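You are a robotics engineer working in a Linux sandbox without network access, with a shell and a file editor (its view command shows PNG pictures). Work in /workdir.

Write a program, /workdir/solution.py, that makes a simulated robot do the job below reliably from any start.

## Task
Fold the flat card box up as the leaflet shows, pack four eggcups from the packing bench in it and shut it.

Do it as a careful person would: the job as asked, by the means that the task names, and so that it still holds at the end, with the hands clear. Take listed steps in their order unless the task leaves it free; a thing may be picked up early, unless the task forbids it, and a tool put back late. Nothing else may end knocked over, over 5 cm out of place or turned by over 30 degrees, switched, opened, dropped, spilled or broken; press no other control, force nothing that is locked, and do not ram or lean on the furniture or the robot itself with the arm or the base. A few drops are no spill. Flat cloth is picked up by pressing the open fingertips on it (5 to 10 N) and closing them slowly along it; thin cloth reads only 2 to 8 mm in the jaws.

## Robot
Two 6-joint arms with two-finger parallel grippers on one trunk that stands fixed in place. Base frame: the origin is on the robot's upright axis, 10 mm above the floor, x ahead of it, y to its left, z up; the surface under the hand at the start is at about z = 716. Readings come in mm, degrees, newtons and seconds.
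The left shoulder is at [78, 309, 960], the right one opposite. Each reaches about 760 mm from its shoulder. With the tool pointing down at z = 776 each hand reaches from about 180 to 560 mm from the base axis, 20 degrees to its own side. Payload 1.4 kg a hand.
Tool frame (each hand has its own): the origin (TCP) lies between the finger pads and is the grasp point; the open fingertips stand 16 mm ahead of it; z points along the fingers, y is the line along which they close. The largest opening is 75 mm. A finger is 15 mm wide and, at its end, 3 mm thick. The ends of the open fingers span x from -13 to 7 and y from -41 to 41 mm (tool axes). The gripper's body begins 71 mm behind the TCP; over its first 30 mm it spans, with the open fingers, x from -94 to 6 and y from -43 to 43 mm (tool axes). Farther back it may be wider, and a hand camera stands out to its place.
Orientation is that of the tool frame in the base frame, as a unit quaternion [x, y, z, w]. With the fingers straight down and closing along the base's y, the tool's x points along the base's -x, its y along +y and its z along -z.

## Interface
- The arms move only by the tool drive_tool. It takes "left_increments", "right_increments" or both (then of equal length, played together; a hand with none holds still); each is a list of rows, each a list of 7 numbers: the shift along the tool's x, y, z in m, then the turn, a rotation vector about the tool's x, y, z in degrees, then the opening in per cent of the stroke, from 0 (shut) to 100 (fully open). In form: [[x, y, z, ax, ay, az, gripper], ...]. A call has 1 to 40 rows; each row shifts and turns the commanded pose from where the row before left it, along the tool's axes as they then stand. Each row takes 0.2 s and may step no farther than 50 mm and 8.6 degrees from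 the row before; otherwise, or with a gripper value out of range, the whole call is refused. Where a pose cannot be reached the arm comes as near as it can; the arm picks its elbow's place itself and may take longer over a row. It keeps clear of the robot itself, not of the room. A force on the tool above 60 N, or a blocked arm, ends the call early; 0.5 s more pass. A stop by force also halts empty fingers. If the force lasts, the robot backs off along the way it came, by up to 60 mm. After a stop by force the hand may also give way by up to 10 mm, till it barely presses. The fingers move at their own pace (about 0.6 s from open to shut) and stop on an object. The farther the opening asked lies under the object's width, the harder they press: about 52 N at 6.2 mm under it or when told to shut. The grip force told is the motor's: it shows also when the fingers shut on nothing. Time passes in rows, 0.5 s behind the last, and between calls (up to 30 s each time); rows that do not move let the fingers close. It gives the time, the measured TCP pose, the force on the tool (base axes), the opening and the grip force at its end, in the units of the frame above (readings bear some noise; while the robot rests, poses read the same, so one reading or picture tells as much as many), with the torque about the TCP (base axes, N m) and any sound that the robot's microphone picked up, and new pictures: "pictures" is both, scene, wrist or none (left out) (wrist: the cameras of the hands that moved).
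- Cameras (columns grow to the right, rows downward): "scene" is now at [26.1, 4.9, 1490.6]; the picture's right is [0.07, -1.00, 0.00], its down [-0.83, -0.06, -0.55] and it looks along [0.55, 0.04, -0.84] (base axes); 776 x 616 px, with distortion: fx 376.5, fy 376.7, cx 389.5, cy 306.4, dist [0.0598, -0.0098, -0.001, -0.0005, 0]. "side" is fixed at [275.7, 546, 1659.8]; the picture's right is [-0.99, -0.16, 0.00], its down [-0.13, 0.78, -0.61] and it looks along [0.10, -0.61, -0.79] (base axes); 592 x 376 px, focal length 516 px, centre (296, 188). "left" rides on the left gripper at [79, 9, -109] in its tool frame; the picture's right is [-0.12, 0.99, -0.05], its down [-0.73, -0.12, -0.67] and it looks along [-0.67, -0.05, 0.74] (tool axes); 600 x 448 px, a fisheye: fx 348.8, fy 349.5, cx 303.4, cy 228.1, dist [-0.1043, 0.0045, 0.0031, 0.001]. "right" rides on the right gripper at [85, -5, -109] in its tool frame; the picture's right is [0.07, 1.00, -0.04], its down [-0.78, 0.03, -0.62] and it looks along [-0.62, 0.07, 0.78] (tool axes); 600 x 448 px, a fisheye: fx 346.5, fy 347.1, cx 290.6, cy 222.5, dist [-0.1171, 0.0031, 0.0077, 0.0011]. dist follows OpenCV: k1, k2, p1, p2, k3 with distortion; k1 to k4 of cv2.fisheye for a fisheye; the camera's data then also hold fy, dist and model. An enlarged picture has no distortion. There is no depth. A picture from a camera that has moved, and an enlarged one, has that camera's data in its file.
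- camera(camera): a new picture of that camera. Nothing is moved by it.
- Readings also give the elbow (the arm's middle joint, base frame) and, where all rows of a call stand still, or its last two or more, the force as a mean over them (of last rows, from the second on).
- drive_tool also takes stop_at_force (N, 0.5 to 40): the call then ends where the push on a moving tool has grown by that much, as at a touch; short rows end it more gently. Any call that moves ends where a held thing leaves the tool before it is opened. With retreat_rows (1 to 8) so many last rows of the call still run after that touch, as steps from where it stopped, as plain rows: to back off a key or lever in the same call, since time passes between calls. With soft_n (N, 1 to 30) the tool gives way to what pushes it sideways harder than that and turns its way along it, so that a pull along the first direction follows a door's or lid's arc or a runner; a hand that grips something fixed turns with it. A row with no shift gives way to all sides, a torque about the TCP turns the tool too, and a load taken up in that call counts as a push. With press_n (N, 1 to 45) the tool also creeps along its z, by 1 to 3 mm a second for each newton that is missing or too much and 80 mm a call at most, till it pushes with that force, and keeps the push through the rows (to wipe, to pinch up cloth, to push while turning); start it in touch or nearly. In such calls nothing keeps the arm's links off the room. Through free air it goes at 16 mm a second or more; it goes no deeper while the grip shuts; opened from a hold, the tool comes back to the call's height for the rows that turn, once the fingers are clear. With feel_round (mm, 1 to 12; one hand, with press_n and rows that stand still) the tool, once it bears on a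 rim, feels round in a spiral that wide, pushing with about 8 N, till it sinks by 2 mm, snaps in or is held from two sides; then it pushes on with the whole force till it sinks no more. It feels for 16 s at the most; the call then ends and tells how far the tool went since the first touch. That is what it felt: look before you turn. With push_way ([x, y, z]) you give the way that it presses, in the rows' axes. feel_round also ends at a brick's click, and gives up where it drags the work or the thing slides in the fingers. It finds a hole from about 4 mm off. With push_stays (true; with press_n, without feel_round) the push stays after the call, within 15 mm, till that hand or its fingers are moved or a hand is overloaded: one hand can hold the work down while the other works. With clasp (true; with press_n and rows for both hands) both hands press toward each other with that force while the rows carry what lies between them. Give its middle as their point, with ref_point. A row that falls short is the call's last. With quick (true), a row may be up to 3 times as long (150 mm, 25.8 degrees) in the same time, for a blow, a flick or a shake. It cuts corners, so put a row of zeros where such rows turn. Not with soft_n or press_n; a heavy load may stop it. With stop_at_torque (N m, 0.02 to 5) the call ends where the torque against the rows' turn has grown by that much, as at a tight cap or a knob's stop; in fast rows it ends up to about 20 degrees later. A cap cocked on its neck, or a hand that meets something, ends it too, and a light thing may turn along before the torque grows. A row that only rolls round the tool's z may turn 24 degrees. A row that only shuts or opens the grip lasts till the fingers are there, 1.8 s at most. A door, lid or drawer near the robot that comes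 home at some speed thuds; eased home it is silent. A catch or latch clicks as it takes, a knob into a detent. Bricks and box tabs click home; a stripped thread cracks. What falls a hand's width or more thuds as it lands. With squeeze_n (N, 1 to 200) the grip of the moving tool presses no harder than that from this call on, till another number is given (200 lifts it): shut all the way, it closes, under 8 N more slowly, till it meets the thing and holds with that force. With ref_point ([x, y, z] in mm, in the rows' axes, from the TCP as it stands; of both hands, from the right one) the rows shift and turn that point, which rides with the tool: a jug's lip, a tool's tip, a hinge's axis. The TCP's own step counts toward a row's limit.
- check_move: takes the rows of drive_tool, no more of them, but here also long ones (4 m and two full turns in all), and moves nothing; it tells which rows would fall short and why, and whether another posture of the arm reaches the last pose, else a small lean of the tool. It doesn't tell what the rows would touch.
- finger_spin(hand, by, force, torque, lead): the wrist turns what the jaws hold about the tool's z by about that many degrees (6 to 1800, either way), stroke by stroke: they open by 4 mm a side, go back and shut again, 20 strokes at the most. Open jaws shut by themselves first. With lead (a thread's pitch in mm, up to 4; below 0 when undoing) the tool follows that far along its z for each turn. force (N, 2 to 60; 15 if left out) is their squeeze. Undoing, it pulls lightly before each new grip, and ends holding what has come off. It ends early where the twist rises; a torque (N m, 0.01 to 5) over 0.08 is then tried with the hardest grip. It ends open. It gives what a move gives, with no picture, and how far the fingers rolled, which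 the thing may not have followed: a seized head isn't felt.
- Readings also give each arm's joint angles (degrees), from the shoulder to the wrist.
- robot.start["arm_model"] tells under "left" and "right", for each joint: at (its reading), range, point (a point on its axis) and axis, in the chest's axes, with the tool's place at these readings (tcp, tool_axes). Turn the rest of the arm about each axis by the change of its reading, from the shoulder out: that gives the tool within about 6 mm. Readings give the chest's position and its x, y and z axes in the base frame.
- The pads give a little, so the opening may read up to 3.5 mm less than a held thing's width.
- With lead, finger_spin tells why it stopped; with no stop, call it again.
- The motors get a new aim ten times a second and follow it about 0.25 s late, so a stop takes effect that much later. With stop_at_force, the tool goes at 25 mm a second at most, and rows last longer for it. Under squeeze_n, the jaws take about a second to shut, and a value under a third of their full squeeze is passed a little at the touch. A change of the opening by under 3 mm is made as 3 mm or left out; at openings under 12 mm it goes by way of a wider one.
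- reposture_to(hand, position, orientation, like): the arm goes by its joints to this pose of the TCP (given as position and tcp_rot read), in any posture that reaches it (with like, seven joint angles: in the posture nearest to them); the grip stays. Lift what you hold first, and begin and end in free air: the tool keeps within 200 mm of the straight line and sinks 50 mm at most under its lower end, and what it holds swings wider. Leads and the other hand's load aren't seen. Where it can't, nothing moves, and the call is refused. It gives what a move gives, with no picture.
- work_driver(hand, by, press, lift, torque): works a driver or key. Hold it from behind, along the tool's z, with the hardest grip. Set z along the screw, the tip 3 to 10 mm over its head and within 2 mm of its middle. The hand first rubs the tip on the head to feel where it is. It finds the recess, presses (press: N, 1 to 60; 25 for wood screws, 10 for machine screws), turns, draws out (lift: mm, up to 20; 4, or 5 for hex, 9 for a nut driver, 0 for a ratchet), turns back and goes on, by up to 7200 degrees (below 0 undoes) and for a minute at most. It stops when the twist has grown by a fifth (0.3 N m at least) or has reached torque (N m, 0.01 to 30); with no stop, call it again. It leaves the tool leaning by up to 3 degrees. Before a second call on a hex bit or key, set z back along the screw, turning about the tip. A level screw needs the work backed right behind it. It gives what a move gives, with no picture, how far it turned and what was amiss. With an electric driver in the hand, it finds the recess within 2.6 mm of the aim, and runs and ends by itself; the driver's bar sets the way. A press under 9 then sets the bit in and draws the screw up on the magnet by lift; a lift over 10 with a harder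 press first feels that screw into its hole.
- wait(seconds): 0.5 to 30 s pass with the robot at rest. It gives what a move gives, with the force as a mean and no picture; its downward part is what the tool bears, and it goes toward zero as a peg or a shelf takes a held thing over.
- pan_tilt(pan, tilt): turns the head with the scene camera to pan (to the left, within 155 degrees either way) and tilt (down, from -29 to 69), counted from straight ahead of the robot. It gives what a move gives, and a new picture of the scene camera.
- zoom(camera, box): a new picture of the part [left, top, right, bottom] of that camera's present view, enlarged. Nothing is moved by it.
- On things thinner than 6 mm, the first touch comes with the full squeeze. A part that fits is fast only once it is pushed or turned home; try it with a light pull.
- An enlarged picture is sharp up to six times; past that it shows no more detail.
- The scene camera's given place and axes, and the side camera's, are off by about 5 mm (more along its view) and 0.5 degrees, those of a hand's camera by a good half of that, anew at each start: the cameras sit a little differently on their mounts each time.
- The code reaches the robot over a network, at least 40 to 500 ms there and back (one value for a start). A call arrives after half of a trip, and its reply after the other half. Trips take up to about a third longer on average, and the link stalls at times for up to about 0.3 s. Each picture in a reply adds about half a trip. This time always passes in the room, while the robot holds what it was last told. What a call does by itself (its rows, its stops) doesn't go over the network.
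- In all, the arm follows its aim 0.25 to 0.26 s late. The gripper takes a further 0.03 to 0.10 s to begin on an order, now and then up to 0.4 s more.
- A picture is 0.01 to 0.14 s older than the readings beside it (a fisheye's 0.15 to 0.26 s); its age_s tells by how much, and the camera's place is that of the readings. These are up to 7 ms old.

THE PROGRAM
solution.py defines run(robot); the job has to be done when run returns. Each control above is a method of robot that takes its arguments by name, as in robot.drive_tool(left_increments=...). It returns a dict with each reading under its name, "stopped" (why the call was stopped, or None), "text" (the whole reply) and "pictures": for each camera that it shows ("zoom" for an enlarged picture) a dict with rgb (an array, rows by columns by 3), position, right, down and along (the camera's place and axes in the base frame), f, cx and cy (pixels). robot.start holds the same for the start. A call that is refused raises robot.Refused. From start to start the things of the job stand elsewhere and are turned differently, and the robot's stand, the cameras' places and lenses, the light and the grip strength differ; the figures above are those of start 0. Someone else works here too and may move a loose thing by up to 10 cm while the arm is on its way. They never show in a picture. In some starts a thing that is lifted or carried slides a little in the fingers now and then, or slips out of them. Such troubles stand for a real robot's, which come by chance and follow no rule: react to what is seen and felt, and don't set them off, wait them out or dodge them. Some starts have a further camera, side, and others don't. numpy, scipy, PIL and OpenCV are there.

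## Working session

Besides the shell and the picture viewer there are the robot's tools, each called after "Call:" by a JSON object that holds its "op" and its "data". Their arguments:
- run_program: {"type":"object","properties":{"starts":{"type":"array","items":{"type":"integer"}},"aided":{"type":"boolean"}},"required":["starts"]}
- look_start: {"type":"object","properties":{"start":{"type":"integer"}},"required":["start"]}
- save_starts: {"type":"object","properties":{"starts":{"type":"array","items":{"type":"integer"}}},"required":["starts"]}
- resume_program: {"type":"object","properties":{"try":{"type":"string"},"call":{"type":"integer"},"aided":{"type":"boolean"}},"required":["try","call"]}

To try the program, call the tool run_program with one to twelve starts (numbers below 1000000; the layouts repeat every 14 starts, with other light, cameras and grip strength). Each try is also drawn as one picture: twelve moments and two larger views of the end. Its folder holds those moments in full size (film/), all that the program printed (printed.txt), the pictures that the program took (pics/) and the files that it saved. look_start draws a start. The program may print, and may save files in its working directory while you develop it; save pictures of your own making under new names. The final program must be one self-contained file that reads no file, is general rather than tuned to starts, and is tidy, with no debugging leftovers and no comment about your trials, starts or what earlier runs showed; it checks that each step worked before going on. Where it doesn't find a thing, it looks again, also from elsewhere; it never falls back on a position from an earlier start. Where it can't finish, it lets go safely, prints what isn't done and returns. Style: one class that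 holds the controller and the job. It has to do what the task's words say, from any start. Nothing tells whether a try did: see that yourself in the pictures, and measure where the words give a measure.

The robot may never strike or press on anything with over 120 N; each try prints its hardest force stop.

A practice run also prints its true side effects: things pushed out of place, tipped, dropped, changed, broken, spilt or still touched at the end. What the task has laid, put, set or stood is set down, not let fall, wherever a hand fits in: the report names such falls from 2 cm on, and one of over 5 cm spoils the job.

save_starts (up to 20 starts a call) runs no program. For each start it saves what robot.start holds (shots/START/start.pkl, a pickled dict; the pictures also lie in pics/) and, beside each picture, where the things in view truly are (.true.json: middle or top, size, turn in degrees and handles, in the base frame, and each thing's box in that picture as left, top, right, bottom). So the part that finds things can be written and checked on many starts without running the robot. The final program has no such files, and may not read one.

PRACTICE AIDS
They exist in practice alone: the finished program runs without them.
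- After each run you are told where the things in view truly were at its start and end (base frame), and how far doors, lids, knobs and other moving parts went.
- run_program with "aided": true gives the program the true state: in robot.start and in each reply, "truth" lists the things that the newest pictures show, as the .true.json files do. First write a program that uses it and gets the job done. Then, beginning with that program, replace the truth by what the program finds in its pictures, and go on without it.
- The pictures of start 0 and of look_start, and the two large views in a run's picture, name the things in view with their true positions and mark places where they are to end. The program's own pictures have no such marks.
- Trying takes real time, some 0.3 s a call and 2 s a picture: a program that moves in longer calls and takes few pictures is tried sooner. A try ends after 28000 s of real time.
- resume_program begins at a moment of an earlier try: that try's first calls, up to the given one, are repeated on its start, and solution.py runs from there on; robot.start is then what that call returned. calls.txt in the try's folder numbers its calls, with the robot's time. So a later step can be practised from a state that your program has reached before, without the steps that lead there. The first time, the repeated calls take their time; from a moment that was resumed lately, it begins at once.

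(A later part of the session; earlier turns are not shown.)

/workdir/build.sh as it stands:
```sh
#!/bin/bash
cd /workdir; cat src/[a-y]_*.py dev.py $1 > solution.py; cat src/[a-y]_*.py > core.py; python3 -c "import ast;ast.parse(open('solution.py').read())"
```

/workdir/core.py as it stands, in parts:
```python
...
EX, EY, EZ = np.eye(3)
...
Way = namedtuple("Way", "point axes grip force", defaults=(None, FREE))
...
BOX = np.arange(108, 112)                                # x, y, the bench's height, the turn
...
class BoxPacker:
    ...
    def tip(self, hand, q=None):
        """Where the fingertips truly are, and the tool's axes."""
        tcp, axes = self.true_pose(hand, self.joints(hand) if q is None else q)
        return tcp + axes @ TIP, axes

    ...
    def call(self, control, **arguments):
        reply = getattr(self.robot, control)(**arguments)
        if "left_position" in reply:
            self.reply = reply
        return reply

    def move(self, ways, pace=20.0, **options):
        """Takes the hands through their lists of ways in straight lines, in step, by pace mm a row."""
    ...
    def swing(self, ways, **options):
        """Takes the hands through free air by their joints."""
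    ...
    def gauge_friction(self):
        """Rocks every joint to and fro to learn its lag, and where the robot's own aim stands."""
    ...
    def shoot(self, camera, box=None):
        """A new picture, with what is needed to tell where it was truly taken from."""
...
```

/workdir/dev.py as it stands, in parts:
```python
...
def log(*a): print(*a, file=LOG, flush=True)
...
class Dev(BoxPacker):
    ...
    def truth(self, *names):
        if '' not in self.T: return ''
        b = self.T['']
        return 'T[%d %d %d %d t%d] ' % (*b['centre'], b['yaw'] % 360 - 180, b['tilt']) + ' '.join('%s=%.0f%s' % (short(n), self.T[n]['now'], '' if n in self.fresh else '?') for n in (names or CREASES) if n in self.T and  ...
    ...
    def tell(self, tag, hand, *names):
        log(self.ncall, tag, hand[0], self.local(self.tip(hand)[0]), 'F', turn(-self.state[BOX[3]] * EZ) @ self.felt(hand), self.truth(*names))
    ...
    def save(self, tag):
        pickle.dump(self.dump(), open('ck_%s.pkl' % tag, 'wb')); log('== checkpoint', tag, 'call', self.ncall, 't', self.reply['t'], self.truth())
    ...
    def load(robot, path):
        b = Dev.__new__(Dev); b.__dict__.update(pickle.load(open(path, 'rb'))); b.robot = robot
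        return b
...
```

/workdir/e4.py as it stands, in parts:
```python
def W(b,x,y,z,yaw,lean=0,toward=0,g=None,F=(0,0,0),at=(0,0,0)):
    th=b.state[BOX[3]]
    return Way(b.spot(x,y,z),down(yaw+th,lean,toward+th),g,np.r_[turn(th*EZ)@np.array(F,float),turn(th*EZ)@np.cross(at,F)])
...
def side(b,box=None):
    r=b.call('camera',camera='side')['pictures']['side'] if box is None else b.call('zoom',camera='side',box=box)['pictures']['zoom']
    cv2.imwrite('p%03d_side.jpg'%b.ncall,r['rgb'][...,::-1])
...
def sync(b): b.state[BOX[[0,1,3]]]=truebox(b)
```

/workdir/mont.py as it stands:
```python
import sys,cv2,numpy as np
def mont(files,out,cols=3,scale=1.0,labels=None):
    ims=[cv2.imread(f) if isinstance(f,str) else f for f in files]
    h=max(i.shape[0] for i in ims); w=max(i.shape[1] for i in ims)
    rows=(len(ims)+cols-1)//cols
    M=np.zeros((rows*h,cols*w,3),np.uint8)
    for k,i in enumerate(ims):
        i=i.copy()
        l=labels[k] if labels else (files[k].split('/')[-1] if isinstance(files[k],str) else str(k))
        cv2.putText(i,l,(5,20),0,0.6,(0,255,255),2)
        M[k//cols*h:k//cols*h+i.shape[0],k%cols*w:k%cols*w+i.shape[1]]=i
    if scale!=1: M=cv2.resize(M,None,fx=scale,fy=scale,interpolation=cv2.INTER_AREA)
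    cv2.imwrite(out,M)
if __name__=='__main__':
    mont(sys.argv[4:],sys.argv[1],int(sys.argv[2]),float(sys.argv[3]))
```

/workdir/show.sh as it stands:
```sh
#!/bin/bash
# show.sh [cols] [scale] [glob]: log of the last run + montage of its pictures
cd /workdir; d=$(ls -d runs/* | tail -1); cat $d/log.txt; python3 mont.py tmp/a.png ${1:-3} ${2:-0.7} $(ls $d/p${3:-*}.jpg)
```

```bash
cd /workdir && python3 - <<'E'
import json
d=json.load(open('shots/4/pics/000_scene.true.json'))
for t in (d if isinstance(d,list) else d['things']): print(t)
E
cat e6.py | head -40; tail -30 runs/012_start4/log.txt
```

```text
{'name': 'flat card box', 'centre': [351.0, -161.0, 718.0], 'size': [163.0, 173.0, 3.0], 'yaw': 171.0, 'tilt': 0, 'foot_top_z': [717.0, 720.0], 'box': [415, 292, 492, 364]}
{'name': 'eggcup', 'centre': [532.0, 34.0, 735.0], 'size': [51.0, 51.0, 36.0], 'yaw': -174.0, 'tilt': 0, 'foot_top_z': [717.0, 753.0], 'box': [362, 249, 382, 272]}
{'name': 'flat card box inside', 'top': [351.0, -163.0, 720.0], 'size': [136.0, 136.0], 'yaw': 171.0}
{'name': 'eggcup', 'centre': [316.0, 134.0, 735.0], 'size': [51.0, 51.0, 36.0], 'yaw': 69.0, 'tilt': 0, 'foot_top_z': [717.0, 753.0], 'box': [316, 327, 341, 353]}
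{'name': 'eggcup', 'centre': [448.0, 103.0, 735.0], 'size': [51.0, 51.0, 36.0], 'yaw': 138.0, 'tilt': 0, 'foot_top_z': [717.0, 753.0], 'box': [333, 277, 355, 302]}
{'name': 'eggcup', 'centre': [262.0, 31.0, 735.0], 'size': [51.0, 51.0, 36.0], 'yaw': -32.0, 'tilt': 0, 'foot_top_z': [717.0, 753.0], 'box': [362, 348, 386, 374]}
{'name': 'flat card box right side', 'centre': [245.0, -144.0, 718.0], 'moves': 'turns', 'axis': [0.16, 0.99, 0.0], 'pivot': [271.0, -148.0, 718.0], 'now': -0.0, 'shut_open': [90.0, 0.0], 'box': [414, 354, 491, 385]}
{'name': 'flat card box inner wall', 'centre': [377.0, 7.0, 718.0], 'handles': [[380.0, 23.0, 718.0]], 'moves': 'turns', 'axis': [0.99, -0.16, 0.0], 'pivot': [374.0, -18.0, 718.0], 'now': -0.0, 'shut_open': [90.0, 0.0], 'box': [370, 289, 399, 350]}
{'name': 'flat card box wall top', 'centre': [373.0, -22.0, 718.0], 'moves': 'turns', 'axis': [0.99, -0.16, 0.0], 'pivot': [372.0, -25.0, 718.0], 'now': -0.0, 'shut_open': [90.0, 0.0], 'box': [391, 291, 401, 351]}
{'name': 'flat card box right back ear', 'centre': [228.0, -255.0, 718.0], 'handles': [[229.0, -277.0, 718.0]], 'moves': 'turns', 'axis': [-0.99, 0.16, 0.0], 'pivot': [232.0, -226.0, 718.0], 'now': 0.0, 'shut_open': [90.0, 0.0], 'box': [491, 365, 518, 387]}
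{'name': 'flat card box back wall', 'centre': [334.0, -272.0, 718.0], 'moves': 'turns', 'axis': [-0.99, 0.16, 0.0], 'pivot': [338.0, -247.0, 718.0], 'now': -0.0, 'shut_open': [90.0, 0.0], 'box': [492, 301, 516, 367]}
{'name': 'flat card box right front ear', 'centre': [263.0, -33.0, 718.0], 'handles': [[271.0, -12.0, 718.0]], 'moves': 'turns', 'axis': [0.99, -0.16, 0.0], 'pivot': [258.0, -62.0, 718.0], 'now': -0.0, 'shut_open': [90.0, 0.0], 'box': [389, 352, 416, 375]}
{'name': 'flat card box front wall', 'centre': [369.0, -50.0, 718.0], 'moves': 'turns', 'axis': [0.99, -0.16, 0.0], 'pivot': [365.0, -75.0, 718.0], 'now': -0.0, 'shut_open': [90.0, 0.0], 'box': [392, 289, 421, 354]}
{'name': 'flat card box left side', 'centre': [457.0, -178.0, 718.0], 'moves': 'turns', 'axis': [-0.16, -0.99, 0.0], 'pivot': [432.0, -174.0, 718.0], 'now': -0.0, 'shut_open': [90.0, 0.0], 'box': [422, 275, 491, 300]}
{'name': 'flat card box left back ear', 'centre': [440.0, -288.0, 718.0], 'handles': [[426.0, -308.0, 718.0]], 'moves': 'turns', 'axis': [-0.99, 0.16, 0.0], 'pivot': [445.0, -260.0, 718.0], 'now': 0.0, 'shut_open': [90.0, 0.0], 'box': [490, 283, 515, 302]}
{'name': 'flat card box left front ear', 'centre': [474.0, -66.0, 718.0], 'handles': [[468.0, -42.0, 718.0]], 'moves': 'turns', 'axis': [0.99, -0.16, 0.0], 'pivot': [471.0, -96.0, 718.0], 'now': -0.0, 'shut_open': [90.0, 0.0], 'box': [399, 274, 424, 292]}
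def run(robot):
    b=Dev(robot); rng=np.random.default_rng(0); out=[]
    b.swing({'left':Way(np.array([380,220,800.]),down(-20,10,-20),0),'right':Way(np.array([380,-220,800.]),down(20,10,20),0)})
    q0={h:b.solve(h,b.aim[h][0]+b.aim[h][1]@TIP,b.aim[h][1])[0] for h in HANDS}
    while len(out)<360:
        if len(out)==240 and b.grip['left']==0:
            b.play({h:[(b.goal[h],75,np.zeros(3))]*5 for h in HANDS})
        c=np.array([rng.uniform(200,480),rng.uniform(-100,100),rng.uniform(730,800)]); Q={}
        for h in HANDS:
            p=c+rng.normal(0,1,3)*[40,30,20]; az=bearing(p-b.model[h]['point'][0])
            w=Way(p,down(az+rng.uniform(-110,110),rng.uniform(0,45),az+rng.uniform(-110,110)))
            if b.leeway(h,w)>5: Q[h]=b.solve(h,w.point,w.axes)[0]
        if len(Q)<2: continue
        rows={};qs={}
        for h in HANDS:
            qs[h]=[q0[h]+(Q[h]-q0[h])*t for t in np.linspace(0,1,41)]; P=[b.chain(h,q)[:2] for q in qs[h]]
            rows[h+'_increments']=[[float(v) for v in (*(a[1].T@(c_[0]-a[0])/1000),*turn_vector(a[1].T@c_[1]),b.grip[h]/.75)] for a,c_ in zip(P,P[1:])]
        r=robot.check_move(**rows); out.append((qs,b.grip['left'],r['text']))
    pickle.dump(out,open('chk.pkl','wb'))
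    b.swing({'left':Way(np.array([0,600,1000.]),down(100)),'right':Way(np.array([0,-600,1000.]),down(-100))},pictures='wrist')
   [(3.0, 66.6, 13.3), (6.0, 66.6, 12.6), (9.1, 66.3, 11.3), (12.1, 66.0, 10.5), (15.0, 65.9, 8.9)]
   rest 0.0 flat -0.0
43 N35 sq20 k0.8 g 65.0 19.0 r [95.9 -2.4 -6.5] F [  1.7  -0.4 -33.2] T[352 -160 718 -10 t0] FS=0
   [(3.6, 64.9, 18.4), (5.9, 64.7, 17.4), (9.0, 64.6, 16.9), (12.5, 64.4, 19.3), (15.4, 64.0, 18.3)]
   rest 0.5 flat 0.1
53 lean -5 N 4 r [131.6 -44.1   0.5] F [-3.5 -0.2 -1.9] T[349 -161 718 -10 t0] FS=0
   [(0.1, -4.1, -0.1), (1.2, -4.2, 0.2), (2.1, -4.5, 0.6), (3.5, -4.6, 0.9), (5.0, -4.7, 0.9), (5.7, -4.7, 0.9), (6.6, -4.5, 0.7)]
   rest 2.3 flat 0.1
63 lean -5 N 8 r [128.8 -46.4  -0. ] F [-7.3  0.2 -3.7] T[343 -161 718 -12 t0] FS=0
   [(0.0, -7.4, -2.1), (0.0, -7.5, -1.6), (0.1, -7.0, -1.4), (0.1, -6.6, -1.3), (0.1, -6.1, -1.7), (1.1, -5.8, -1.8), (1.8, -5.5, -2.7)]
   rest 2.9 flat 0.1
73 lean 8 N 4 r [ 92.6 -45.7   6.4] F [-4.5  0.8 -4.4] T[315 -147 718 -23 t0] FS=0
   [(0.8, -4.1, -2.1), (2.4, -4.4, -1.9), (3.7, -4.5, -2.0), (4.2, -4.6, -1.8), (5.2, -4.6, -1.6), (5.3, -4.7, -2.0), (6.0, -4.8, -2.1)]
   rest 2.5 flat 0.1
83 lean 8 N 8 r [ 89.3 -47.5   6.4] F [-8.6  1.3 -6.4] T[315 -147 718 -23 t0] FS=0
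   [(0.0, -7.3, -4.5), (0.0, -7.2, -3.9), (0.1, -6.9, -3.2), (1.3, -7.0, -3.6), (3.7, -7.0, -4.2), (4.5, -7.1, -4.3), (4.9, -6.8, -2.3)]
Traceback (most recent call last):
  File "solution.py", line 462, in run
    try: main(robot)
         ~~~~^^^^^^^
  File "solution.py", line 518, in main
    log('  ',o); flatten(-45)
                 ~~~~~~~^^^^^
  File "solution.py", line 492, in flatten
    b.move({'right':[W(b,85,y,40,-90),W(b,85,y,3,-90),W(b,85,y,3,-90,F=(0,0,-12)),W(b,85,y,3,-90,F=(0,0,-12)),W(b,85,y,25,-90)]},8); sync(b); log('   rest',r,'flat',A())
    ~~~~~~^^^^^^^^^^^^^^^^^^^^^^^^^^^^^^^^^^^^^^^^^^^^^^^^^^^^^^^^^^^^^^^^^^^^^^^^^^^^^^^^^^^^^^^^^^^^^^^^^^^^^^^^^^^^^^^^^^^^^^^^^
  File "solution.py", line 334, in move
    raise RuntimeError(f"the {hand} hand cannot reach {way.point.round()}")
RuntimeError: the right hand cannot reach [ 356. -218.  754.]
```

View /workdir/shots/4/pics/000_side.png

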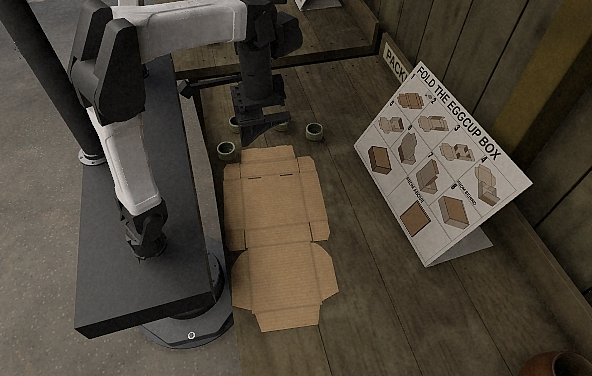

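```bash
cd /workdir && cat > e5.py <<'E'
def main(robot):
    b=Dev(robot); b.state=np.load('/workdir/cal4.npy'); b.state[BOX]=[351.2,-161,714.0,-8.9]
    b.call('pan_tilt',pan=-15,tilt=62)
    b.gauge_friction()
    def J(xi,zi,xo,zo,F=(0,0,0),k=1):
        g=np.hypot(xo-xi,zo-zi); lean=np.degrees(np.arctan2(zo-zi,xo-xi))
        return W(b,(xi+xo)/2,0,(zi+zo)/2,-90,lean,0,min(g,75),F,np.array([xi-xo,0,zi-zo])/2*k)
    b.swing({'left':W(b,20,170,110,-70,20,-70,75),'right':J(64,100,139,100)}); b.shoot('right')
    A=lambda: b.T['far side']['now']
    def release():
        p,R=b.tip('right',b.goal['right']); f=b.force['right']
        d=R[:,1]*np.sign(R[2,1])*(75-b.reply['right_opening'])/2
        b.move({'right':[Way(p+d,R,75,f/2)]*3+[Way(p+d+10*EZ,R,75)]},squeeze_n=200); log('   rest',A()); sync(b)
    N,sq,k=25,14,.9
    F=(0,0,-N)
    for top in (30,45,60):
        a0=A()
        if a0>12: break
        z=50*np.sin(np.radians(a0))
        b.move({'right':[J(68,30,143,27)]})
        b.move({'right':[J(68,20,143,17),J(68,3,143,0),J(68,3,143,0,(0,0,-6),.3),J(68,3,143,0,F,k*.7),J(68,3,143,0,F,k*.7)]},6)
        b.move({'right':[J(68,3,131.7,0,F,k*.7)._replace(grip=0)]*8},2,squeeze_n=sq); b.tell('g %.1f %.1f'%(b.reply['right_opening'],b.reply['right_grasp_force']),'right','far side')
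        o=[]
        for a in range(5,top+1,5):
            c,s=np.cos(np.radians(a)),np.sin(np.radians(a))
            b.move({'right':[J(68,3,81.5+50.2*c,50.2*s,F,k)._replace(grip=0)]},1.5); o.append((A(),b.reply['right_opening'],b.reply['right_grasp_force']))
            if o[-1][1]<30: break
        log('  ',o); side(b,[150,80,420,260]); release()
    b.move({'right':[J(68,70,143,70)]}); b.save('a'); side(b,[150,80,420,260])
    for i in range(3): b.call('wait',seconds=10); log(b.truth())
E
./build.sh "e4.py e5.py"
```

```text
(no output)
```

Call:
{"op": "run_program", "data": {"starts": [4], "aided": true}}

```text
start 4: the program ran to its end; ended at 108 s after 51 calls; force stops 0; side effects: none; picture: runs/013_start4/film.png
truly, at the start (base frame, mm): flat card box middle [351.0, -161.0, 718.0], turned 171.0 degrees; eggcup middle [532.0, 34.0, 735.0], turned -174.0 degrees; flat card box inside top [351.0, -163.0, 720.0], turned 171.0 degrees; eggcup middle [316.0, 134.0, 735.0], turned 69.0 degrees; eggcup middle [448.0, 103.0, 735.0], turned 138.0 degrees; eggcup middle [262.0, 31.0, 735.0], turned -32.0 degrees; flat card box right side middle [245.0, -144.0, 718.0], turned to -0.0 degrees (shut 90.0, open 0.0); flat card box inner wall middle [377.0, 7.0, 718.0], turned to -0.0 degrees (shut 90.0, open 0.0); flat card box wall top middle [373.0, -22.0, 718.0], turned to -0.0 degrees (shut 90.0, open 0.0); flat card box right back ear middle [228.0, -255.0, 718.0], turned to 0.0 degrees (shut 90.0, open 0.0); flat card box back wall middle [334.0, -272.0, 718.0], turned to -0.0 degrees (shut 90.0, open 0.0); flat card box right front ear middle [263.0, -33.0, 718.0], turned to -0.0 degrees (shut 90.0, open 0.0); flat card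 box front wall middle [369.0, -50.0, 718.0], turned to -0.0 degrees (shut 90.0, open 0.0); flat card box left side middle [457.0, -178.0, 718.0], turned to -0.0 degrees (shut 90.0, open 0.0); flat card box left back ear middle [440.0, -288.0, 718.0], turned to 0.0 degrees (shut 90.0, open 0.0); flat card box left front ear middle [474.0, -66.0, 718.0], turned to -0.0 degrees (shut 90.0, open 0.0)
truly, at the end (base frame, mm): flat card box middle [341.0, -177.0, 718.0], turned 170.0 degrees; eggcup middle [532.0, 34.0, 735.0], turned -174.0 degrees; flat card box inside top [341.0, -179.0, 720.0], turned 170.0 degrees; eggcup middle [316.0, 134.0, 735.0], turned 69.0 degrees; eggcup middle [448.0, 103.0, 735.0], turned 138.0 degrees; eggcup middle [262.0, 31.0, 735.0], turned -32.0 degrees; flat card box left side middle [444.0, -195.0, 729.0], turned to 26.0 degrees (shut 90.0, open 0.0); flat card box inner wall middle [370.0, -10.0, 718.0], turned to -0.0 degrees (shut 90.0, open 0.0); flat card box left front ear middle [463.0, -84.0, 729.0], turned to -0.0 degrees (shut 90.0, open 0.0); flat card box left back ear middle [425.0, -305.0, 729.0], turned to 0.0 degrees (shut 90.0, open 0.0); flat card box wall top middle [365.0, -38.0, 718.0], turned to -0.0 degrees (shut 90.0, open 0.0); flat card box front wall middle [360.0, -66.0, 718.0], turned to 0.1 degrees (shut 90.0, open 0.0); flat card box back wall middle [322.0, -288.0, 718.0], turned to -0.0 degrees (shut 90.0, open 0.0); flat card box right front ear middle [255.0, -48.0, 718.0], turned to 0.0 degrees (shut 90.0, open 0.0); flat card box right side middle [235.0, -159.0, 718.0], turned to 0.0 degrees (shut 90.0, open 0.0); flat card box left lid wing middle [398.0, -413.0, 718.0], turned to 0.0 degrees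 (shut 90.0, open 0.0)
truly, parts that move: flat card box right side turns from 90 (shut) to 0 (open) degrees: -0 at the start, -0 to -0 on the way, 0 at the end; flat card box inner wall turns from 90 (shut) to 0 (open) degrees: -0 at the start, -0 to -0 on the way, -0 at the end; flat card box wall top turns from 90 (shut) to 0 (open) degrees: -0 at the start, -0 to -0 on the way, -0 at the end; flat card box right back ear turns from 90 (shut) to 0 (open) degrees: 0 at the start, 0 to 0.1 on the way, 0.1 at the end; flat card box back wall turns from 90 (shut) to 0 (open) degrees: -0 at the start, -0 to -0 on the way, -0 at the end; flat card box right front ear turns from 90 (shut) to 0 (open) degrees: -0 at the start, -0 to -0 on the way, 0 at the end; flat card box front wall turns from 90 (shut) to 0 (open) degrees: -0 at the start, -0 to 0.1 on the way, 0.1 at the end; flat card box left side turns from 90 (shut) to 0 (open) degrees: -0 at the start, -0 to 56.1 on the way, 26 at the end
```

```bash
cd /workdir && ./show.sh 2 0.9 '*side'
```

```text
8 g 65.5 12.7 r [99.3 -1.6 -1.2] F [  1.6   0.3 -24.4] T[354 -161 718 -9 t0] FS=0
   [(4.8, 65.3, 11.3), (10.0, 65.1, 10.5), (15.1, 64.7, 8.2), (3.0, 61.1, 0.0), (3.0, 36.3, 0.1), (3.0, 0.0, 6.5)]
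   rest 3.0
19 g 64.0 12.8 r [99.9 -1.4 -1.6] F [  1.4   0.2 -24.5] T[366 -166 718 -10 t0] FS=5
   [(9.3, 63.8, 13.0), (13.4, 63.6, 12.1), (16.1, 63.4, 10.3), (20.7, 63.1, 8.6), (26.0, 62.4, 12.4), (31.2, 61.8, 9.1), (10.8, 37.8, 0.1), (10.8, 10.7, 0.1)]
   rest 10.8
32 g 63.4 13.2 r [99.8 -1.6 -0.6] F [  1.3   0.2 -24.9] T[363 -174 718 -10 t0] FS=11
   [(15.7, 63.1, 11.1), (20.8, 62.7, 9.3), (26.1, 62.1, 12.9), (31.0, 61.5, 9.9), (33.3, 54.3, 5.8), (33.2, 47.8, 10.9), (37.1, 47.7, 9.7), (40.3, 47.1, 13.4), (44.1, 47.1, 13.9), (48.2, 46.9, 14.1), (51.7, 46.5, 11.7), (56.1, 46.5, 12.0)]
   rest 26.0
== checkpoint a call 47 t 75.7 T[341 -177 718 -10 t0] FS=26
T[341 -177 718 -10 t0] FS=26
T[341 -177 718 -10 t0] FS=26
T[341 -177 718 -10 t0] FS=26
```

View /workdir/tmp/a.png

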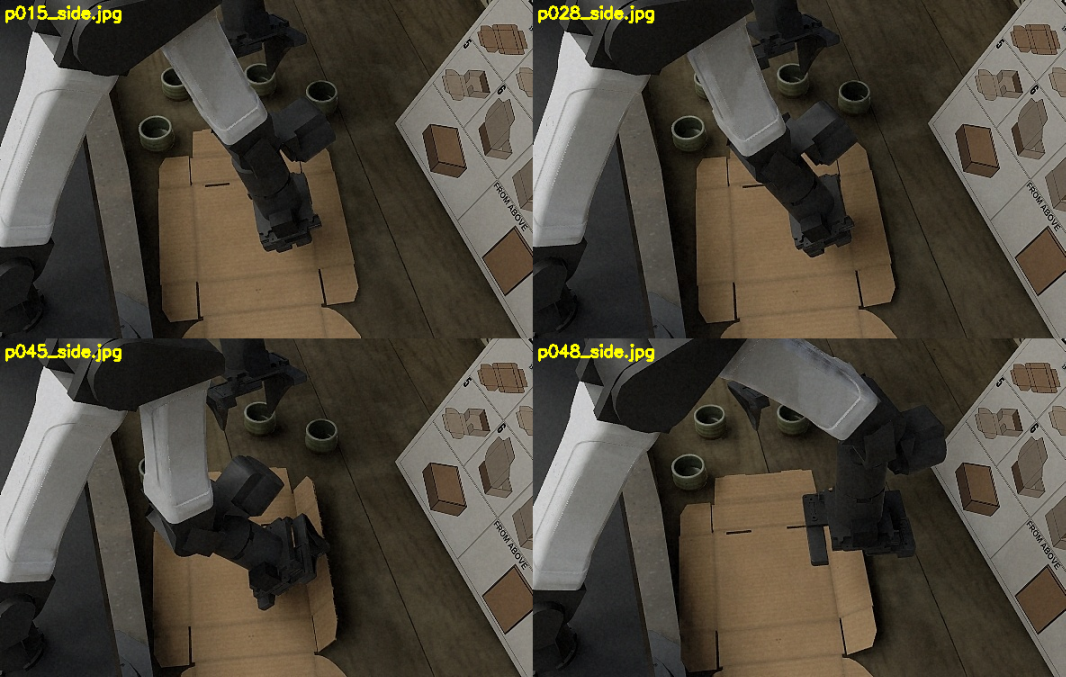

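```bash
cd /workdir && cat > e5.py <<'E'
def main(robot):
    b=Dev.load(robot,'/workdir/runs/013_start4/ck_a.pkl'); b.shoot('right'); sync(b)
    def K(xi,zi,lean,g,F=(0,0,0),k=1):
        d=g/2*np.array([np.cos(np.radians(lean)),0,np.sin(np.radians(lean))])
        return W(b,xi+d[0],0,zi+d[2],-90,lean,0,g,F,-d*k)
    A=lambda: b.T['far side']['now']
    F=(0,0,-12)
    b.move({'right':[K(72,50,0,75),K(72,3,0,75),K(72,3,0,75,F)]},6)
    for g in (56,50,45,40,35,30,25,20,15,10):
        b.move({'right':[K(72+(56-g)/8,3,0,g,F)]*2},2); b.tell('g %d %.1f %.1f'%(g,b.reply['right_opening'],b.reply['right_grasp_force']),'right','far side')
    side(b,[150,80,420,260])
    for lean in (0,10,20,30,40,50):
        xi=78-0*lean
        b.move({'right':[K(xi,5,lean,0,(0,0,-6))]*4},2); b.tell('lean %d %.1f %.1f'%(lean,b.reply['right_opening'],b.reply['right_grasp_force']),'right','far side')
        b.move({'right':[K(xi,5,lean,g,(0,0,-6)) for g in (10,20,30,40,50,60,60)]},20); b.tell('   open','right','far side'); sync(b)
        b.move({'right':[K(xi,5,lean,g,(0,0,-6)) for g in (50,40,30,20,10,5)]},20)
    side(b,[150,80,420,260])
E
./build.sh "e4.py e5.py"
```

```text
(no output)
```

Call:
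{"op": "resume_program", "data": {"try": "013_start4", "call": 47, "aided": true}}

```text
start 4: the program ran to its end; ended at 93 s after 12 calls; force stops 0; side effects: cup box left side is still touched; picture: runs/014_start4/film.png
truly, at the start (base frame, mm): flat card box middle [351.0, -161.0, 718.0], turned 171.0 degrees; eggcup middle [532.0, 34.0, 735.0], turned -174.0 degrees; flat card box inside top [351.0, -163.0, 720.0], turned 171.0 degrees; eggcup middle [316.0, 134.0, 735.0], turned 69.0 degrees; eggcup middle [448.0, 103.0, 735.0], turned 138.0 degrees; eggcup middle [262.0, 31.0, 735.0], turned -32.0 degrees; flat card box right side middle [245.0, -144.0, 718.0], turned to -0.0 degrees (shut 90.0, open 0.0); flat card box inner wall middle [377.0, 7.0, 718.0], turned to -0.0 degrees (shut 90.0, open 0.0); flat card box wall top middle [373.0, -22.0, 718.0], turned to -0.0 degrees (shut 90.0, open 0.0); flat card box right back ear middle [228.0, -255.0, 718.0], turned to 0.0 degrees (shut 90.0, open 0.0); flat card box back wall middle [334.0, -272.0, 718.0], turned to -0.0 degrees (shut 90.0, open 0.0); flat card box right front ear middle [263.0, -33.0, 718.0], turned to -0.0 degrees (shut 90.0, open 0.0); flat card box front wall middle [369.0, -50.0, 718.0], turned to -0.0 degrees (shut 90.0, open 0.0); flat card box left side middle [457.0, -178.0, 718.0], turned to -0.0 degrees (shut 90.0, open 0.0); flat card box left back ear middle [440.0, -288.0, 718.0], turned to 0.0 degrees (shut 90.0, open 0.0); flat card box left front ear middle [474.0, -66.0, 718.0], turned to -0.0 degrees (shut 90.0, open 0.0)
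truly, at the end (base frame, mm): flat card box middle [328.0, -175.0, 718.0], turned 170.0 degrees; eggcup middle [532.0, 34.0, 735.0], turned -174.0 degrees; flat card box inside top [328.0, -176.0, 720.0], turned 170.0 degrees; eggcup middle [316.0, 134.0, 735.0], turned 69.0 degrees; eggcup middle [448.0, 103.0, 735.0], turned 138.0 degrees; eggcup middle [262.0, 31.0, 735.0], turned -32.0 degrees; flat card box left side middle [414.0, -191.0, 743.0], turned to 76.5 degrees (shut 90.0, open 0.0); flat card box left back ear middle [394.0, -301.0, 743.0], turned to 0.0 degrees (shut 90.0, open 0.0); flat card box left front ear middle [435.0, -80.0, 743.0], turned to -0.0 degrees (shut 90.0, open 0.0); flat card box inner wall middle [359.0, -8.0, 718.0], turned to -0.0 degrees (shut 90.0, open 0.0); flat card box back wall middle [308.0, -285.0, 718.0], turned to 0.0 degrees (shut 90.0, open 0.0); flat card box wall top middle [354.0, -36.0, 718.0], turned to -0.0 degrees (shut 90.0, open 0.0); flat card box front wall middle [349.0, -64.0, 718.0], turned to 0.0 degrees (shut 90.0, open 0.0); flat card box right side middle [223.0, -155.0, 718.0], turned to 0.2 degrees (shut 90.0, open 0.0); flat card box right front ear middle [243.0, -45.0, 718.0], turned to 0.0 degrees (shut 90.0, open 0.0); flat card box left lid wing middle [383.0, -411.0, 718.0], turned to 0.0 degrees (shut 90.0, open 0.0)
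truly, parts that move: flat card box right side turns from 90 (shut) to 0 (open) degrees: -0 at the start, -0 to 0.2 on the way, 0.2 at the end; flat card box inner wall turns from 90 (shut) to 0 (open) degrees: -0 at the start, -0 to -0 on the way, -0 at the end; flat card box wall top turns from 90 (shut) to 0 (open) degrees: -0 at the start, -0 to -0 on the way, -0 at the end; flat card box right back ear turns from 90 (shut) to 0 (open) degrees: 0 at the start, 0 to 0.1 on the way, 0.1 at the end; flat card box back wall turns from 90 (shut) to 0 (open) degrees: -0 at the start, -0 to -0 on the way, 0 at the end; flat card box right front ear turns from 90 (shut) to 0 (open) degrees: -0 at the start, -0 to -0 on the way, 0 at the end; flat card box front wall turns from 90 (shut) to 0 (open) degrees: -0 at the start, -0 to 0.1 on the way, 0 at the end; flat card box left side turns from 90 (shut) to 0 (open) degrees: -0 at the start, -0 to 76.5 on the way, 76.5 at the end
```

```bash
cd /workdir && ./show.sh 2 0.9 '*side'
```

```text
50 g 56 56.3 3.6 r [99.9  0.2  2.4] F [  1.    0.4 -13.3] T[343 -177 718 -10 t0] FS=28
51 g 50 51.2 4.6 r [100.6  -0.1   2.8] F [  0.5   0.4 -13.1] T[342 -178 718 -10 t0] FS=29
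52 g 45 46.1 5.2 r [101.3  -0.4   2.9] F [  0.2   0.4 -12.7] T[340 -178 718 -10 t0] FS=30
53 g 40 42.0 9.7 r [102.   -0.7   3.7] F [  0.1   0.8 -13.6] T[339 -178 718 -10 t0] FS=31
54 g 35 37.1 9.5 r [102.3  -0.9   6.5] F [  0.3   1.3 -15. ] T[339 -178 718 -10 t0] FS=35
55 g 30 32.8 14.1 r [102.2  -0.7   8.7] F [  0.4   1.9 -16.9] T[339 -177 718 -10 t0] FS=38
56 g 25 27.3 21.7 r [101.6  -0.8  12.4] F [  0.5   2.3 -18.2] T[339 -177 718 -10 t0] FS=44
57 g 20 21.6 10.5 r [99.9 -0.5 16.7] F [  0.8   2.8 -19.6] T[339 -177 718 -10 t0] FS=51
58 g 15 17.2 16.3 r [97.8 -0.3 19.8] F [  1.2   3.4 -21.5] T[339 -177 718 -10 t0] FS=57
   >> 59 stopped in row 2 (right hand): the held thing left the tool; the commanded pose is now the measured one
Traceback (most recent call last):
  File "solution.py", line 490, in main
    b.move({'right':[K(72+(56-g)/8,3,0,g,F)]*2},2); b.tell('g %d %.1f %.1f'%(g,b.reply['right_opening'],b.reply['right_grasp_force']),'right','far side')
    ~~~~~~^^^^^^^^^^^^^^^^^^^^^^^^^^^^^^^^^^^^^^^^
  File "solution.py", line 337, in move
    self.play(tracks, **options)
    ~~~~~~~~~^^^^^^^^^^^^^^^^^^^
  File "solution.py", line 460, in play
    BoxPacker.play(self, tracks, **o)
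    ~~~~~~~~~~~~~~^^^^^^^^^^^^^^^^^^^
  File "solution.py", line 310, in play
    raise RuntimeError(f"a move was cut short: {trouble}")
RuntimeError: a move was cut short: stopped in row 2 (right hand): the held thing left the tool; the commanded pose is now the measured one
ls: cannot access 'runs/014_start4/p*side.jpg': No such file or directory
Traceback (most recent call last):
  File "/workdir/mont.py", line 15, in <module>
    mont(sys.argv[4:],sys.argv[1],int(sys.argv[2]),float(sys.argv[3]))
    ~~~~^^^^^^^^^^^^^^^^^^^^^^^^^^^^^^^^^^^^^^^^^^^^^^^^^^^^^^^^^^^^^^
  File "/workdir/mont.py", line 4, in mont
    h=max(i.shape[0] for i in ims); w=max(i.shape[1] for i in ims)
ValueError: max() iterable argument is empty
```

```bash
cd /workdir && pip list 2>/dev/null | tr -s ' ' | tr '\n' ';'; which gcc g++ cc; cat > e5.py <<'E'
def main(robot):
    b=Dev.load(robot,'/workdir/runs/013_start4/ck_a.pkl'); b.shoot('right'); sync(b)
    A=lambda: b.T['far side']['now']
    L=lambda z,**k: W(b,-30,50,z,-70,28,-70,0,**k)
    R=lambda x,z,lean=0: W(b,x,-30,z,-90,lean,180,0)
    b.move({'right':[R(140,60)]})
    b.move({'left':[L(60),L(20),L(3),L(3,F=(0,0,-8)),L(3,F=(0,0,-20))]},8); sync(b)
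    b.move({'right':[R(140,8),R(130,8,10)]},8)
    def P(a,r=38,off=5):
        c,s=np.cos(np.radians(a)),np.sin(np.radians(a)); return 81.5+r*c+off*s,r*s-off*c
    for a in (30,40,50,60,70):
        b.move({'right':[R(*P(a),10)]},3); b.tell('a %d'%a,'right','far side')
    for a in (80,90,100,110,120,130,140,150,160,170):
        b.move({'right':[R(*P(t),10) for t in range(a-50,a+1,10)]},4); b.tell('a %d'%a,'right','far side')
        b.move({'right':[R(*P(t),10) for t in range(a-10,a-51,-10)]},4); b.tell('   back','right','far side'); sync(b)
    side(b,[150,80,420,260])
E
./build.sh "e4.py e5.py"
```

```text
which: no gcc in (/usr/local/sbin:/usr/local/bin:/usr/sbin:/usr/bin:/sbin:/bin)
which: no g++ in (/usr/local/sbin:/usr/local/bin:/usr/sbin:/usr/bin:/sbin:/bin)
which: no cc in (/usr/local/sbin:/usr/local/bin:/usr/sbin:/usr/bin:/sbin:/bin)
```

Call:
{"op": "resume_program", "data": {"try": "013_start4", "call": 47, "aided": true}}

```text
start 4: the program ran to its end; ended at 154 s after 30 calls; force stops 0; side effects: cup box is still touched; cup box left side is still touched; picture: runs/015_start4/film.png
truly, at the start (base frame, mm): flat card box middle [351.0, -161.0, 718.0], turned 171.0 degrees; eggcup middle [532.0, 34.0, 735.0], turned -174.0 degrees; flat card box inside top [351.0, -163.0, 720.0], turned 171.0 degrees; eggcup middle [316.0, 134.0, 735.0], turned 69.0 degrees; eggcup middle [448.0, 103.0, 735.0], turned 138.0 degrees; eggcup middle [262.0, 31.0, 735.0], turned -32.0 degrees; flat card box right side middle [245.0, -144.0, 718.0], turned to -0.0 degrees (shut 90.0, open 0.0); flat card box inner wall middle [377.0, 7.0, 718.0], turned to -0.0 degrees (shut 90.0, open 0.0); flat card box wall top middle [373.0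, -22.0, 718.0], turned to -0.0 degrees (shut 90.0, open 0.0); flat card box right back ear middle [228.0, -255.0, 718.0], turned to 0.0 degrees (shut 90.0, open 0.0); flat card box back wall middle [334.0, -272.0, 718.0], turned to -0.0 degrees (shut 90.0, open 0.0); flat card box right front ear middle [263.0, -33.0, 718.0], turned to -0.0 degrees (shut 90.0, open 0.0); flat card box front wall middle [369.0, -50.0, 718.0], turned to -0.0 degrees (shut 90.0, open 0.0); flat card box left side middle [457.0, -178.0, 718.0], turned to -0.0 degrees (shut 90.0, open 0.0); flat card box left back ear middle [440.0, -288.0, 718.0], turned to 0.0 degrees (shut 90.0, open 0.0); flat card box left front ear middle [474.0, -66.0, 718.0], turned to -0.0 degrees (shut 90.0, open 0.0)
truly, at the end (base frame, mm): flat card box middle [334.0, -181.0, 718.0], turned 166.0 degrees; eggcup middle [532.0, 34.0, 735.0], turned -174.0 degrees; flat card box inside top [334.0, -183.0, 720.0], turned 166.0 degrees; eggcup middle [316.0, 134.0, 735.0], turned 69.0 degrees; eggcup middle [448.0, 103.0, 735.0], turned 138.0 degrees; eggcup middle [262.0, 31.0, 735.0], turned -32.0 degrees; flat card box left side middle [426.0, -204.0, 740.0], turned to 60.0 degrees (shut 90.0, open 0.0); flat card box front wall middle [361.0, -72.0, 718.0], turned to 0.1 degrees (shut 90.0, open 0.0); flat card box wall top middle [368.0, -44.0, 718.0], turned to -0.0 degrees (shut 90.0, open 0.0); flat card box left back ear middle [399.0, -312.0, 740.0], turned to 0.0 degrees (shut 90.0, open 0.0); flat card box right front ear middle [257.0, -46.0, 718.0], turned to 0.0 degrees (shut 90.0, open 0.0); flat card box right side middle [230.0, -155.0, 718.0], turned to 0.0 degrees (shut 90.0, open 0.0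); flat card box inner wall middle [375.0, -16.0, 718.0], turned to -0.0 degrees (shut 90.0, open 0.0); flat card box left front ear middle [453.0, -94.0, 740.0], turned to -0.0 degrees (shut 90.0, open 0.0); flat card box back wall middle [308.0, -290.0, 718.0], turned to 0.0 degrees (shut 90.0, open 0.0); flat card box right back ear middle [204.0, -264.0, 718.0], turned to 0.1 degrees (shut 90.0, open 0.0)
truly, parts that move: flat card box right side turns from 90 (shut) to 0 (open) degrees: -0 at the start, -0 to -0 on the way, 0 at the end; flat card box inner wall turns from 90 (shut) to 0 (open) degrees: -0 at the start, -0 to -0 on the way, -0 at the end; flat card box wall top turns from 90 (shut) to 0 (open) degrees: -0 at the start, -0 to -0 on the way, -0 at the end; flat card box right back ear turns from 90 (shut) to 0 (open) degrees: 0 at the start, 0 to 0.1 on the way, 0.1 at the end; flat card box back wall turns from 90 (shut) to 0 (open) degrees: -0 at the start, -0 to -0 on the way, 0 at the end; flat card box right front ear turns from 90 (shut) to 0 (open) degrees: -0 at the start, -0 to -0 on the way, 0 at the end; flat card box front wall turns from 90 (shut) to 0 (open) degrees: -0 at the start, -0 to 0.1 on the way, 0.1 at the end; flat card box left side turns from 90 (shut) to 0 (open) degrees: -0 at the start, -0 to 60 on the way, 60 at the end
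```

```bash
cd /workdir && ./show.sh 2 0.9 '*side'
```

```text
52 a 30 r [125.9 -27.6  13. ] F [-1.  -0.   0.5] T[341 -178 718 -10 t0] FS=31
53 a 40 r [123.2 -27.8  17.7] F [-1.6 -0.4  1.6] T[341 -178 718 -10 t0] FS=37
54 a 50 r [119.6 -28.2  22. ] F [-1.7 -0.4  1.5] T[341 -178 718 -10 t0] FS=43
55 a 60 r [117.7 -27.9  26.4] F [-1.5  0.1 -0.1] T[341 -178 718 -10 t0] FS=46
56 a 70 r [114.5 -28.3  30.5] F [-1.9  0.2 -0.5] T[341 -178 718 -10 t0] FS=51
57 a 80 r [115.4 -27.5  36.3] F [-2.7  0.1  0.4] T[341 -178 718 -10 t0] FS=48
58    back r [127.8 -29.7  18.7] F [-0.9 -0.2  0.9] T[341 -178 718 -10 t0] FS=24
59 a 90 r [113.1 -27.8  38.2] F [-3.3  0.3 -0.7] T[340 -178 718 -10 t0] FS=50
60    back r [125.5 -30.1  23.1] F [-0.9 -0.   0.4] T[340 -178 718 -11 t0] FS=29
61 a 100 r [111.2 -28.1  39.8] F [-3.7  0.7 -1.8] T[340 -179 718 -11 t0] FS=53
62    back r [122.2 -30.3  28.3] F [-1.4 -0.3  1.8] T[339 -179 718 -11 t0] FS=36
63 a 110 r [109.  -27.9  41.7] F [-4.1  0.9 -2. ] T[338 -180 718 -12 t0] FS=56
64    back r [118.6 -30.6  32.9] F [-1.6 -0.2  1.4] T[338 -180 718 -12 t0] FS=42
65 a 120 r [107.6 -27.5  42.6] F [-4.5  1.2 -3. ] T[338 -180 718 -12 t0] FS=58
66    back r [116.  -29.4  35.8] F [-1.7 -0.3  2.1] T[338 -180 718 -12 t0] FS=47
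67 a 130 r [107.8 -27.   42.3] F [-4.8  1.9 -5.2] T[337 -180 718 -12 t0] FS=58
68    back r [112.8 -28.7  38.4] F [-2.1 -0.4  2.1] T[337 -180 718 -12 t0] FS=51
69 a 140 r [109.3 -26.2  40.9] F [-5.2  2.  -4.8] T[337 -180 718 -13 t0] FS=56
70    back r [111.  -28.3  40.3] F [-2.7 -0.6  3.8] T[336 -180 718 -13 t0] FS=55
71 a 150 r [112.9 -26.   37.5] F [-6.2  2.3 -5.6] T[336 -180 718 -13 t0] FS=50
72    back r [107.9 -28.6  41.8] F [-3.4 -0.6  4.3] T[335 -181 718 -13 t0] FS=58
   !! gap 14 trunk 118
73 a 160 r [116.7 -26.4  32.7] F [-6.8  2.7 -5.1] T[335 -181 718 -13 t0] FS=43
74    back r [107.2 -28.2  42.2] F [-3.8 -0.2  3.8] T[335 -181 718 -14 t0] FS=59
   !! gap 9 trunk 118
75 a 170 r [118.9 -25.8  30.6] F [-6.6  3.4 -6.9] T[335 -181 718 -14 t0] FS=40
   !! gap 11 trunk 118
76    back r [106.1 -27.6  42.7] F [-4.3  0.   2.5] T[334 -181 718 -14 t0] FS=60
```

```bash
cd /workdir && cat > e5.py <<'E'
def main(robot):
    b=Dev.load(robot,'/workdir/runs/013_start4/ck_a.pkl'); b.shoot('right'); sync(b)
    A=lambda: b.T['far side']['now']
    def mv(ways,*a,**k):
        for i in range(3):
            try: return b.move({'right':ways},*a,**k)
            except RuntimeError as e:
                if 'held thing' not in str(e): raise
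                ways=ways[-1:]
    def P(a,r,g,F=(0,0,0),out=0):
        c,s=np.cos(np.radians(a)),np.sin(np.radians(a))
        return W(b,81.5+r*c+out*s,0,1.5+r*s-out*c,-90,a-90,0,g,F)
    T=lambda s: b.tell(s+' g %.1f %.1f'%(b.reply['right_opening'],b.reply['right_grasp_force']),'right','far side')
    mv([W(b,108,0,50,-90,-20,0,75),W(b,108,0,16,-90,-20,0,75)],6)
    for g,x,z in ((50,104,16),(40,102,17),(30,99,19),(20,96,21),(12,93,23),(6,91,24),(0,90,24)):
        mv([W(b,x,0,z,-90,-20,0,g,(0,0,-2))]*2,2); T('g %d'%g)
    mv([P(70,24,40)]*3); T('open'); sync(b)
    for a in (90,110,120,130,140,150):
        a0=max(70,A())
        mv([P(a0,15,30),P(a0,15,20),P(a0,15,10),P(a0,15,0),P(a0,15,0,(0,0,-4))],5); T('shut')
        mv([P(t,15,0,(0,0,-5)) for t in np.linspace(a0,a,8)],4); T('a %d'%a)
        mv([P(a,15,12),P(a-10,16,20),P(a-20,17,30),P(a-30,18,30)],4); T('   open'); sync(b)
    side(b,[150,80,420,260]); b.save('b')
E
./build.sh "e4.py e5.py"
```

```text
(no output)
```

Call:
{"op": "resume_program", "data": {"try": "013_start4", "call": 47, "aided": true}}

```text
start 4: the program ran to its end; ended at 128 s after 18 calls; force stops 0; side effects: cup box left side is still touched; picture: runs/016_start4/film.png
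truly, at the start (base frame, mm): flat card box middle [351.0, -161.0, 718.0], turned 171.0 degrees; eggcup middle [532.0, 34.0, 735.0], turned -174.0 degrees; flat card box inside top [351.0, -163.0, 720.0], turned 171.0 degrees; eggcup middle [316.0, 134.0, 735.0], turned 69.0 degrees; eggcup middle [448.0, 103.0, 735.0], turned 138.0 degrees; eggcup middle [262.0, 31.0, 735.0], turned -32.0 degrees; flat card box right side middle [245.0, -144.0, 718.0], turned to -0.0 degrees (shut 90.0, open 0.0); flat card box inner wall middle [377.0, 7.0, 718.0], turned to -0.0 degrees (shut 90.0, open 0.0); flat card box wall top middle [373.0, -22.0, 718.0], turned to -0.0 degrees (shut 90.0, open 0.0); flat card box right back ear middle [228.0, -255.0, 718.0], turned to 0.0 degrees (shut 90.0, open 0.0); flat card box back wall middle [334.0, -272.0, 718.0], turned to -0.0 degrees (shut 90.0, open 0.0); flat card box right front ear middle [263.0, -33.0, 718.0], turned to -0.0 degrees (shut 90.0, open 0.0); flat card box front wall middle [369.0, -50.0, 718.0], turned to -0.0 degrees (shut 90.0, open 0.0); flat card box left side middle [457.0, -178.0, 718.0], turned to -0.0 degrees (shut 90.0, open 0.0); flat card box left back ear middle [440.0, -288.0, 718.0], turned to 0.0 degrees (shut 90.0, open 0.0); flat card box left front ear middle [474.0, -66.0, 718.0], turned to -0.0 degrees (shut 90.0, open 0.0)
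truly, at the end (base frame, mm): flat card box middle [288.0, -153.0, 718.0], turned 171.0 degrees; eggcup middle [532.0, 34.0, 735.0], turned -174.0 degrees; flat card box inside top [287.0, -155.0, 720.0], turned 171.0 degrees; eggcup middle [316.0, 134.0, 735.0], turned 69.0 degrees; eggcup middle [448.0, 103.0, 735.0], turned 138.0 degrees; eggcup middle [218.0, 46.0, 735.0], turned -23.0 degrees; flat card box left side middle [377.0, -166.0, 742.0], turned to 69.1 degrees (shut 90.0, open 0.0); flat card box left front ear middle [394.0, -55.0, 742.0], turned to -0.0 degrees (shut 90.0, open 0.0); flat card box left back ear middle [361.0, -277.0, 742.0], turned to 0.0 degrees (shut 90.0, open 0.0); flat card box front wall middle [304.0, -42.0, 718.0], turned to 0.0 degrees (shut 90.0, open 0.0); flat card box back wall middle [271.0, -264.0, 718.0], turned to 0.0 degrees (shut 90.0, open 0.0); flat card box inner wall middle [313.0, 15.0, 718.0], turned to 0.0 degrees (shut 90.0, open 0.0); flat card box wall top middle [308.0, -13.0, 718.0], turned to 0.0 degrees (shut 90.0, open 0.0); flat card box right side middle [182.0, -137.0, 718.0], turned to 0.6 degrees (shut 90.0, open 0.0); flat card box left lid wing middle [350.0, -387.0, 718.0], turned to 0.0 degrees (shut 90.0, open 0.0); flat card box right front ear middle [198.0, -26.0, 718.0], turned to 0.0 degrees (shut 90.0, open 0.0)
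truly, parts that move: flat card box right side turns from 90 (shut) to 0 (open) degrees: -0 at the start, -0 to 0.7 on the way, 0.6 at the end; flat card box inner wall turns from 90 (shut) to 0 (open) degrees: -0 at the start, -0 to -0 on the way, 0 at the end; flat card box wall top turns from 90 (shut) to 0 (open) degrees: -0 at the start, -0 to -0 on the way, 0 at the end; flat card box right back ear turns from 90 (shut) to 0 (open) degrees: 0 at the start, 0 to 0.1 on the way, 0.1 at the end; flat card box back wall turns from 90 (shut) to 0 (open) degrees: -0 at the start, -0 to 0.1 on the way, 0 at the end; flat card box right front ear turns from 90 (shut) to 0 (open) degrees: -0 at the start, -0 to 0.1 on the way, 0 at the end; flat card box front wall turns from 90 (shut) to 0 (open) degrees: -0 at the start, -1 to 0.1 on the way, 0 at the end; flat card box left side turns from 90 (shut) to 0 (open) degrees: -0 at the start, -0 to 109.9 on the way, 69.1 at the end
```

```bash
cd /workdir && ./show.sh 2 0.9 '*side'
```

```text
50 g 50 g 49.7 0.0 r [102.   -0.6  11.6] F [ 0.2 -0.1  0. ] T[341 -177 718 -10 t0] FS=26
51 g 40 g 39.6 0.0 r [98.6 -1.4  9.8] F [ 0.3 -0.   0.2] T[340 -177 718 -10 t0] FS=26
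52 g 30 g 29.6 0.0 r [96.5 -2.1 10.3] F [ 0.   0.2 -0.7] T[332 -177 718 -9 t0] FS=26
53 g 20 g 19.6 0.2 r [92.9 -2.4 12.7] F [ 0.   0.2 -0.5] T[325 -174 718 -10 t0] FS=28
54 g 12 g 12.7 4.9 r [89.7 -1.4 19.8] F [ 0.1  0.4 -2.1] T[325 -172 718 -11 t0] FS=40
   >> 55 stopped in row 3 (right hand): the held thing left the tool; the commanded pose is now the measured one
56 g 6 g 7.7 9.4 r [88.6  0.7 25.6] F [ 0.5  0.2 -3.7] T[327 -170 718 -10 t0] FS=51
57 g 0 g 7.8 9.6 r [88.4  0.6 25.8] F [ 0.2  0.4 -4.4] T[327 -170 718 -10 t0] FS=51
58 open g 39.8 0.1 r [91.   1.  21.3] F [-0.1 -0.2  0.2] T[322 -170 718 -10 t0] FS=28
59 shut g 3.6 17.4 r [77.5  1.4 27.9] F [ 0.5  0.8 -8.2] T[304 -163 718 -10 t0] FS=62
60 a 90 g 2.3 50.1 r [66.4  1.3 31.3] F [  2.7   2.6 -18.6] T[305 -163 718 -10 t0] FS=85
61    open g 30.3 0.6 r [96.2  2.4 15.8] F [ 0.7 -0.3  2.9] T[300 -161 718 -9 t0] FS=35
62 shut g 2.3 25.4 r [79.9 -2.4 16.3] F [ 0.3  0.3 -5.7] T[292 -158 718 -9 t0] FS=67
63 a 110 g 2.3 24.8 r [79.4  2.8 16.7] F [-1.5 -1.6 -1.3] T[304 -156 718 -9 t0] FS=110
64    open g 30.0 0.0 r [90.1  1.  17. ] F [-0.5 -0.6  3.9] T[285 -152 718 -9 t0] FS=54
65 shut g 2.7 12.7 r [89.7  1.2 15. ] F [ 0.4  0.1 -2.5] T[288 -153 718 -9 t0] FS=69
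Traceback (most recent call last):
  File "solution.py", line 462, in run
    try: main(robot)
         ~~~~^^^^^^^
  File "solution.py", line 501, in main
    mv([P(t,15,0,(0,0,-5)) for t in np.linspace(a0,a,8)],4); T('a %d'%a)
    ~~^^^^^^^^^^^^^^^^^^^^^^^^^^^^^^^^^^^^^^^^^^^^^^^^^^^^^
  File "solution.py", line 486, in mv
    try: return b.move({'right':ways},*a,**k)
                ~~~~~~^^^^^^^^^^^^^^^^^^^^^^^
  File "solution.py", line 334, in move
    raise RuntimeError(f"the {hand} hand cannot reach {way.point.round()}")
RuntimeError: the right hand cannot reach [ 360. -164.  729.]
ls: cannot access 'runs/016_start4/p*side.jpg': No such file or directory
Traceback (most recent call last):
  File "/workdir/mont.py", line 15, in <module>
    mont(sys.argv[4:],sys.argv[1],int(sys.argv[2]),float(sys.argv[3]))
    ~~~~^^^^^^^^^^^^^^^^^^^^^^^^^^^^^^^^^^^^^^^^^^^^^^^^^^^^^^^^^^^^^^
  File "/workdir/mont.py", line 4, in mont
    h=max(i.shape[0] for i in ims); w=max(i.shape[1] for i in ims)
ValueError: max() iterable argument is empty
```

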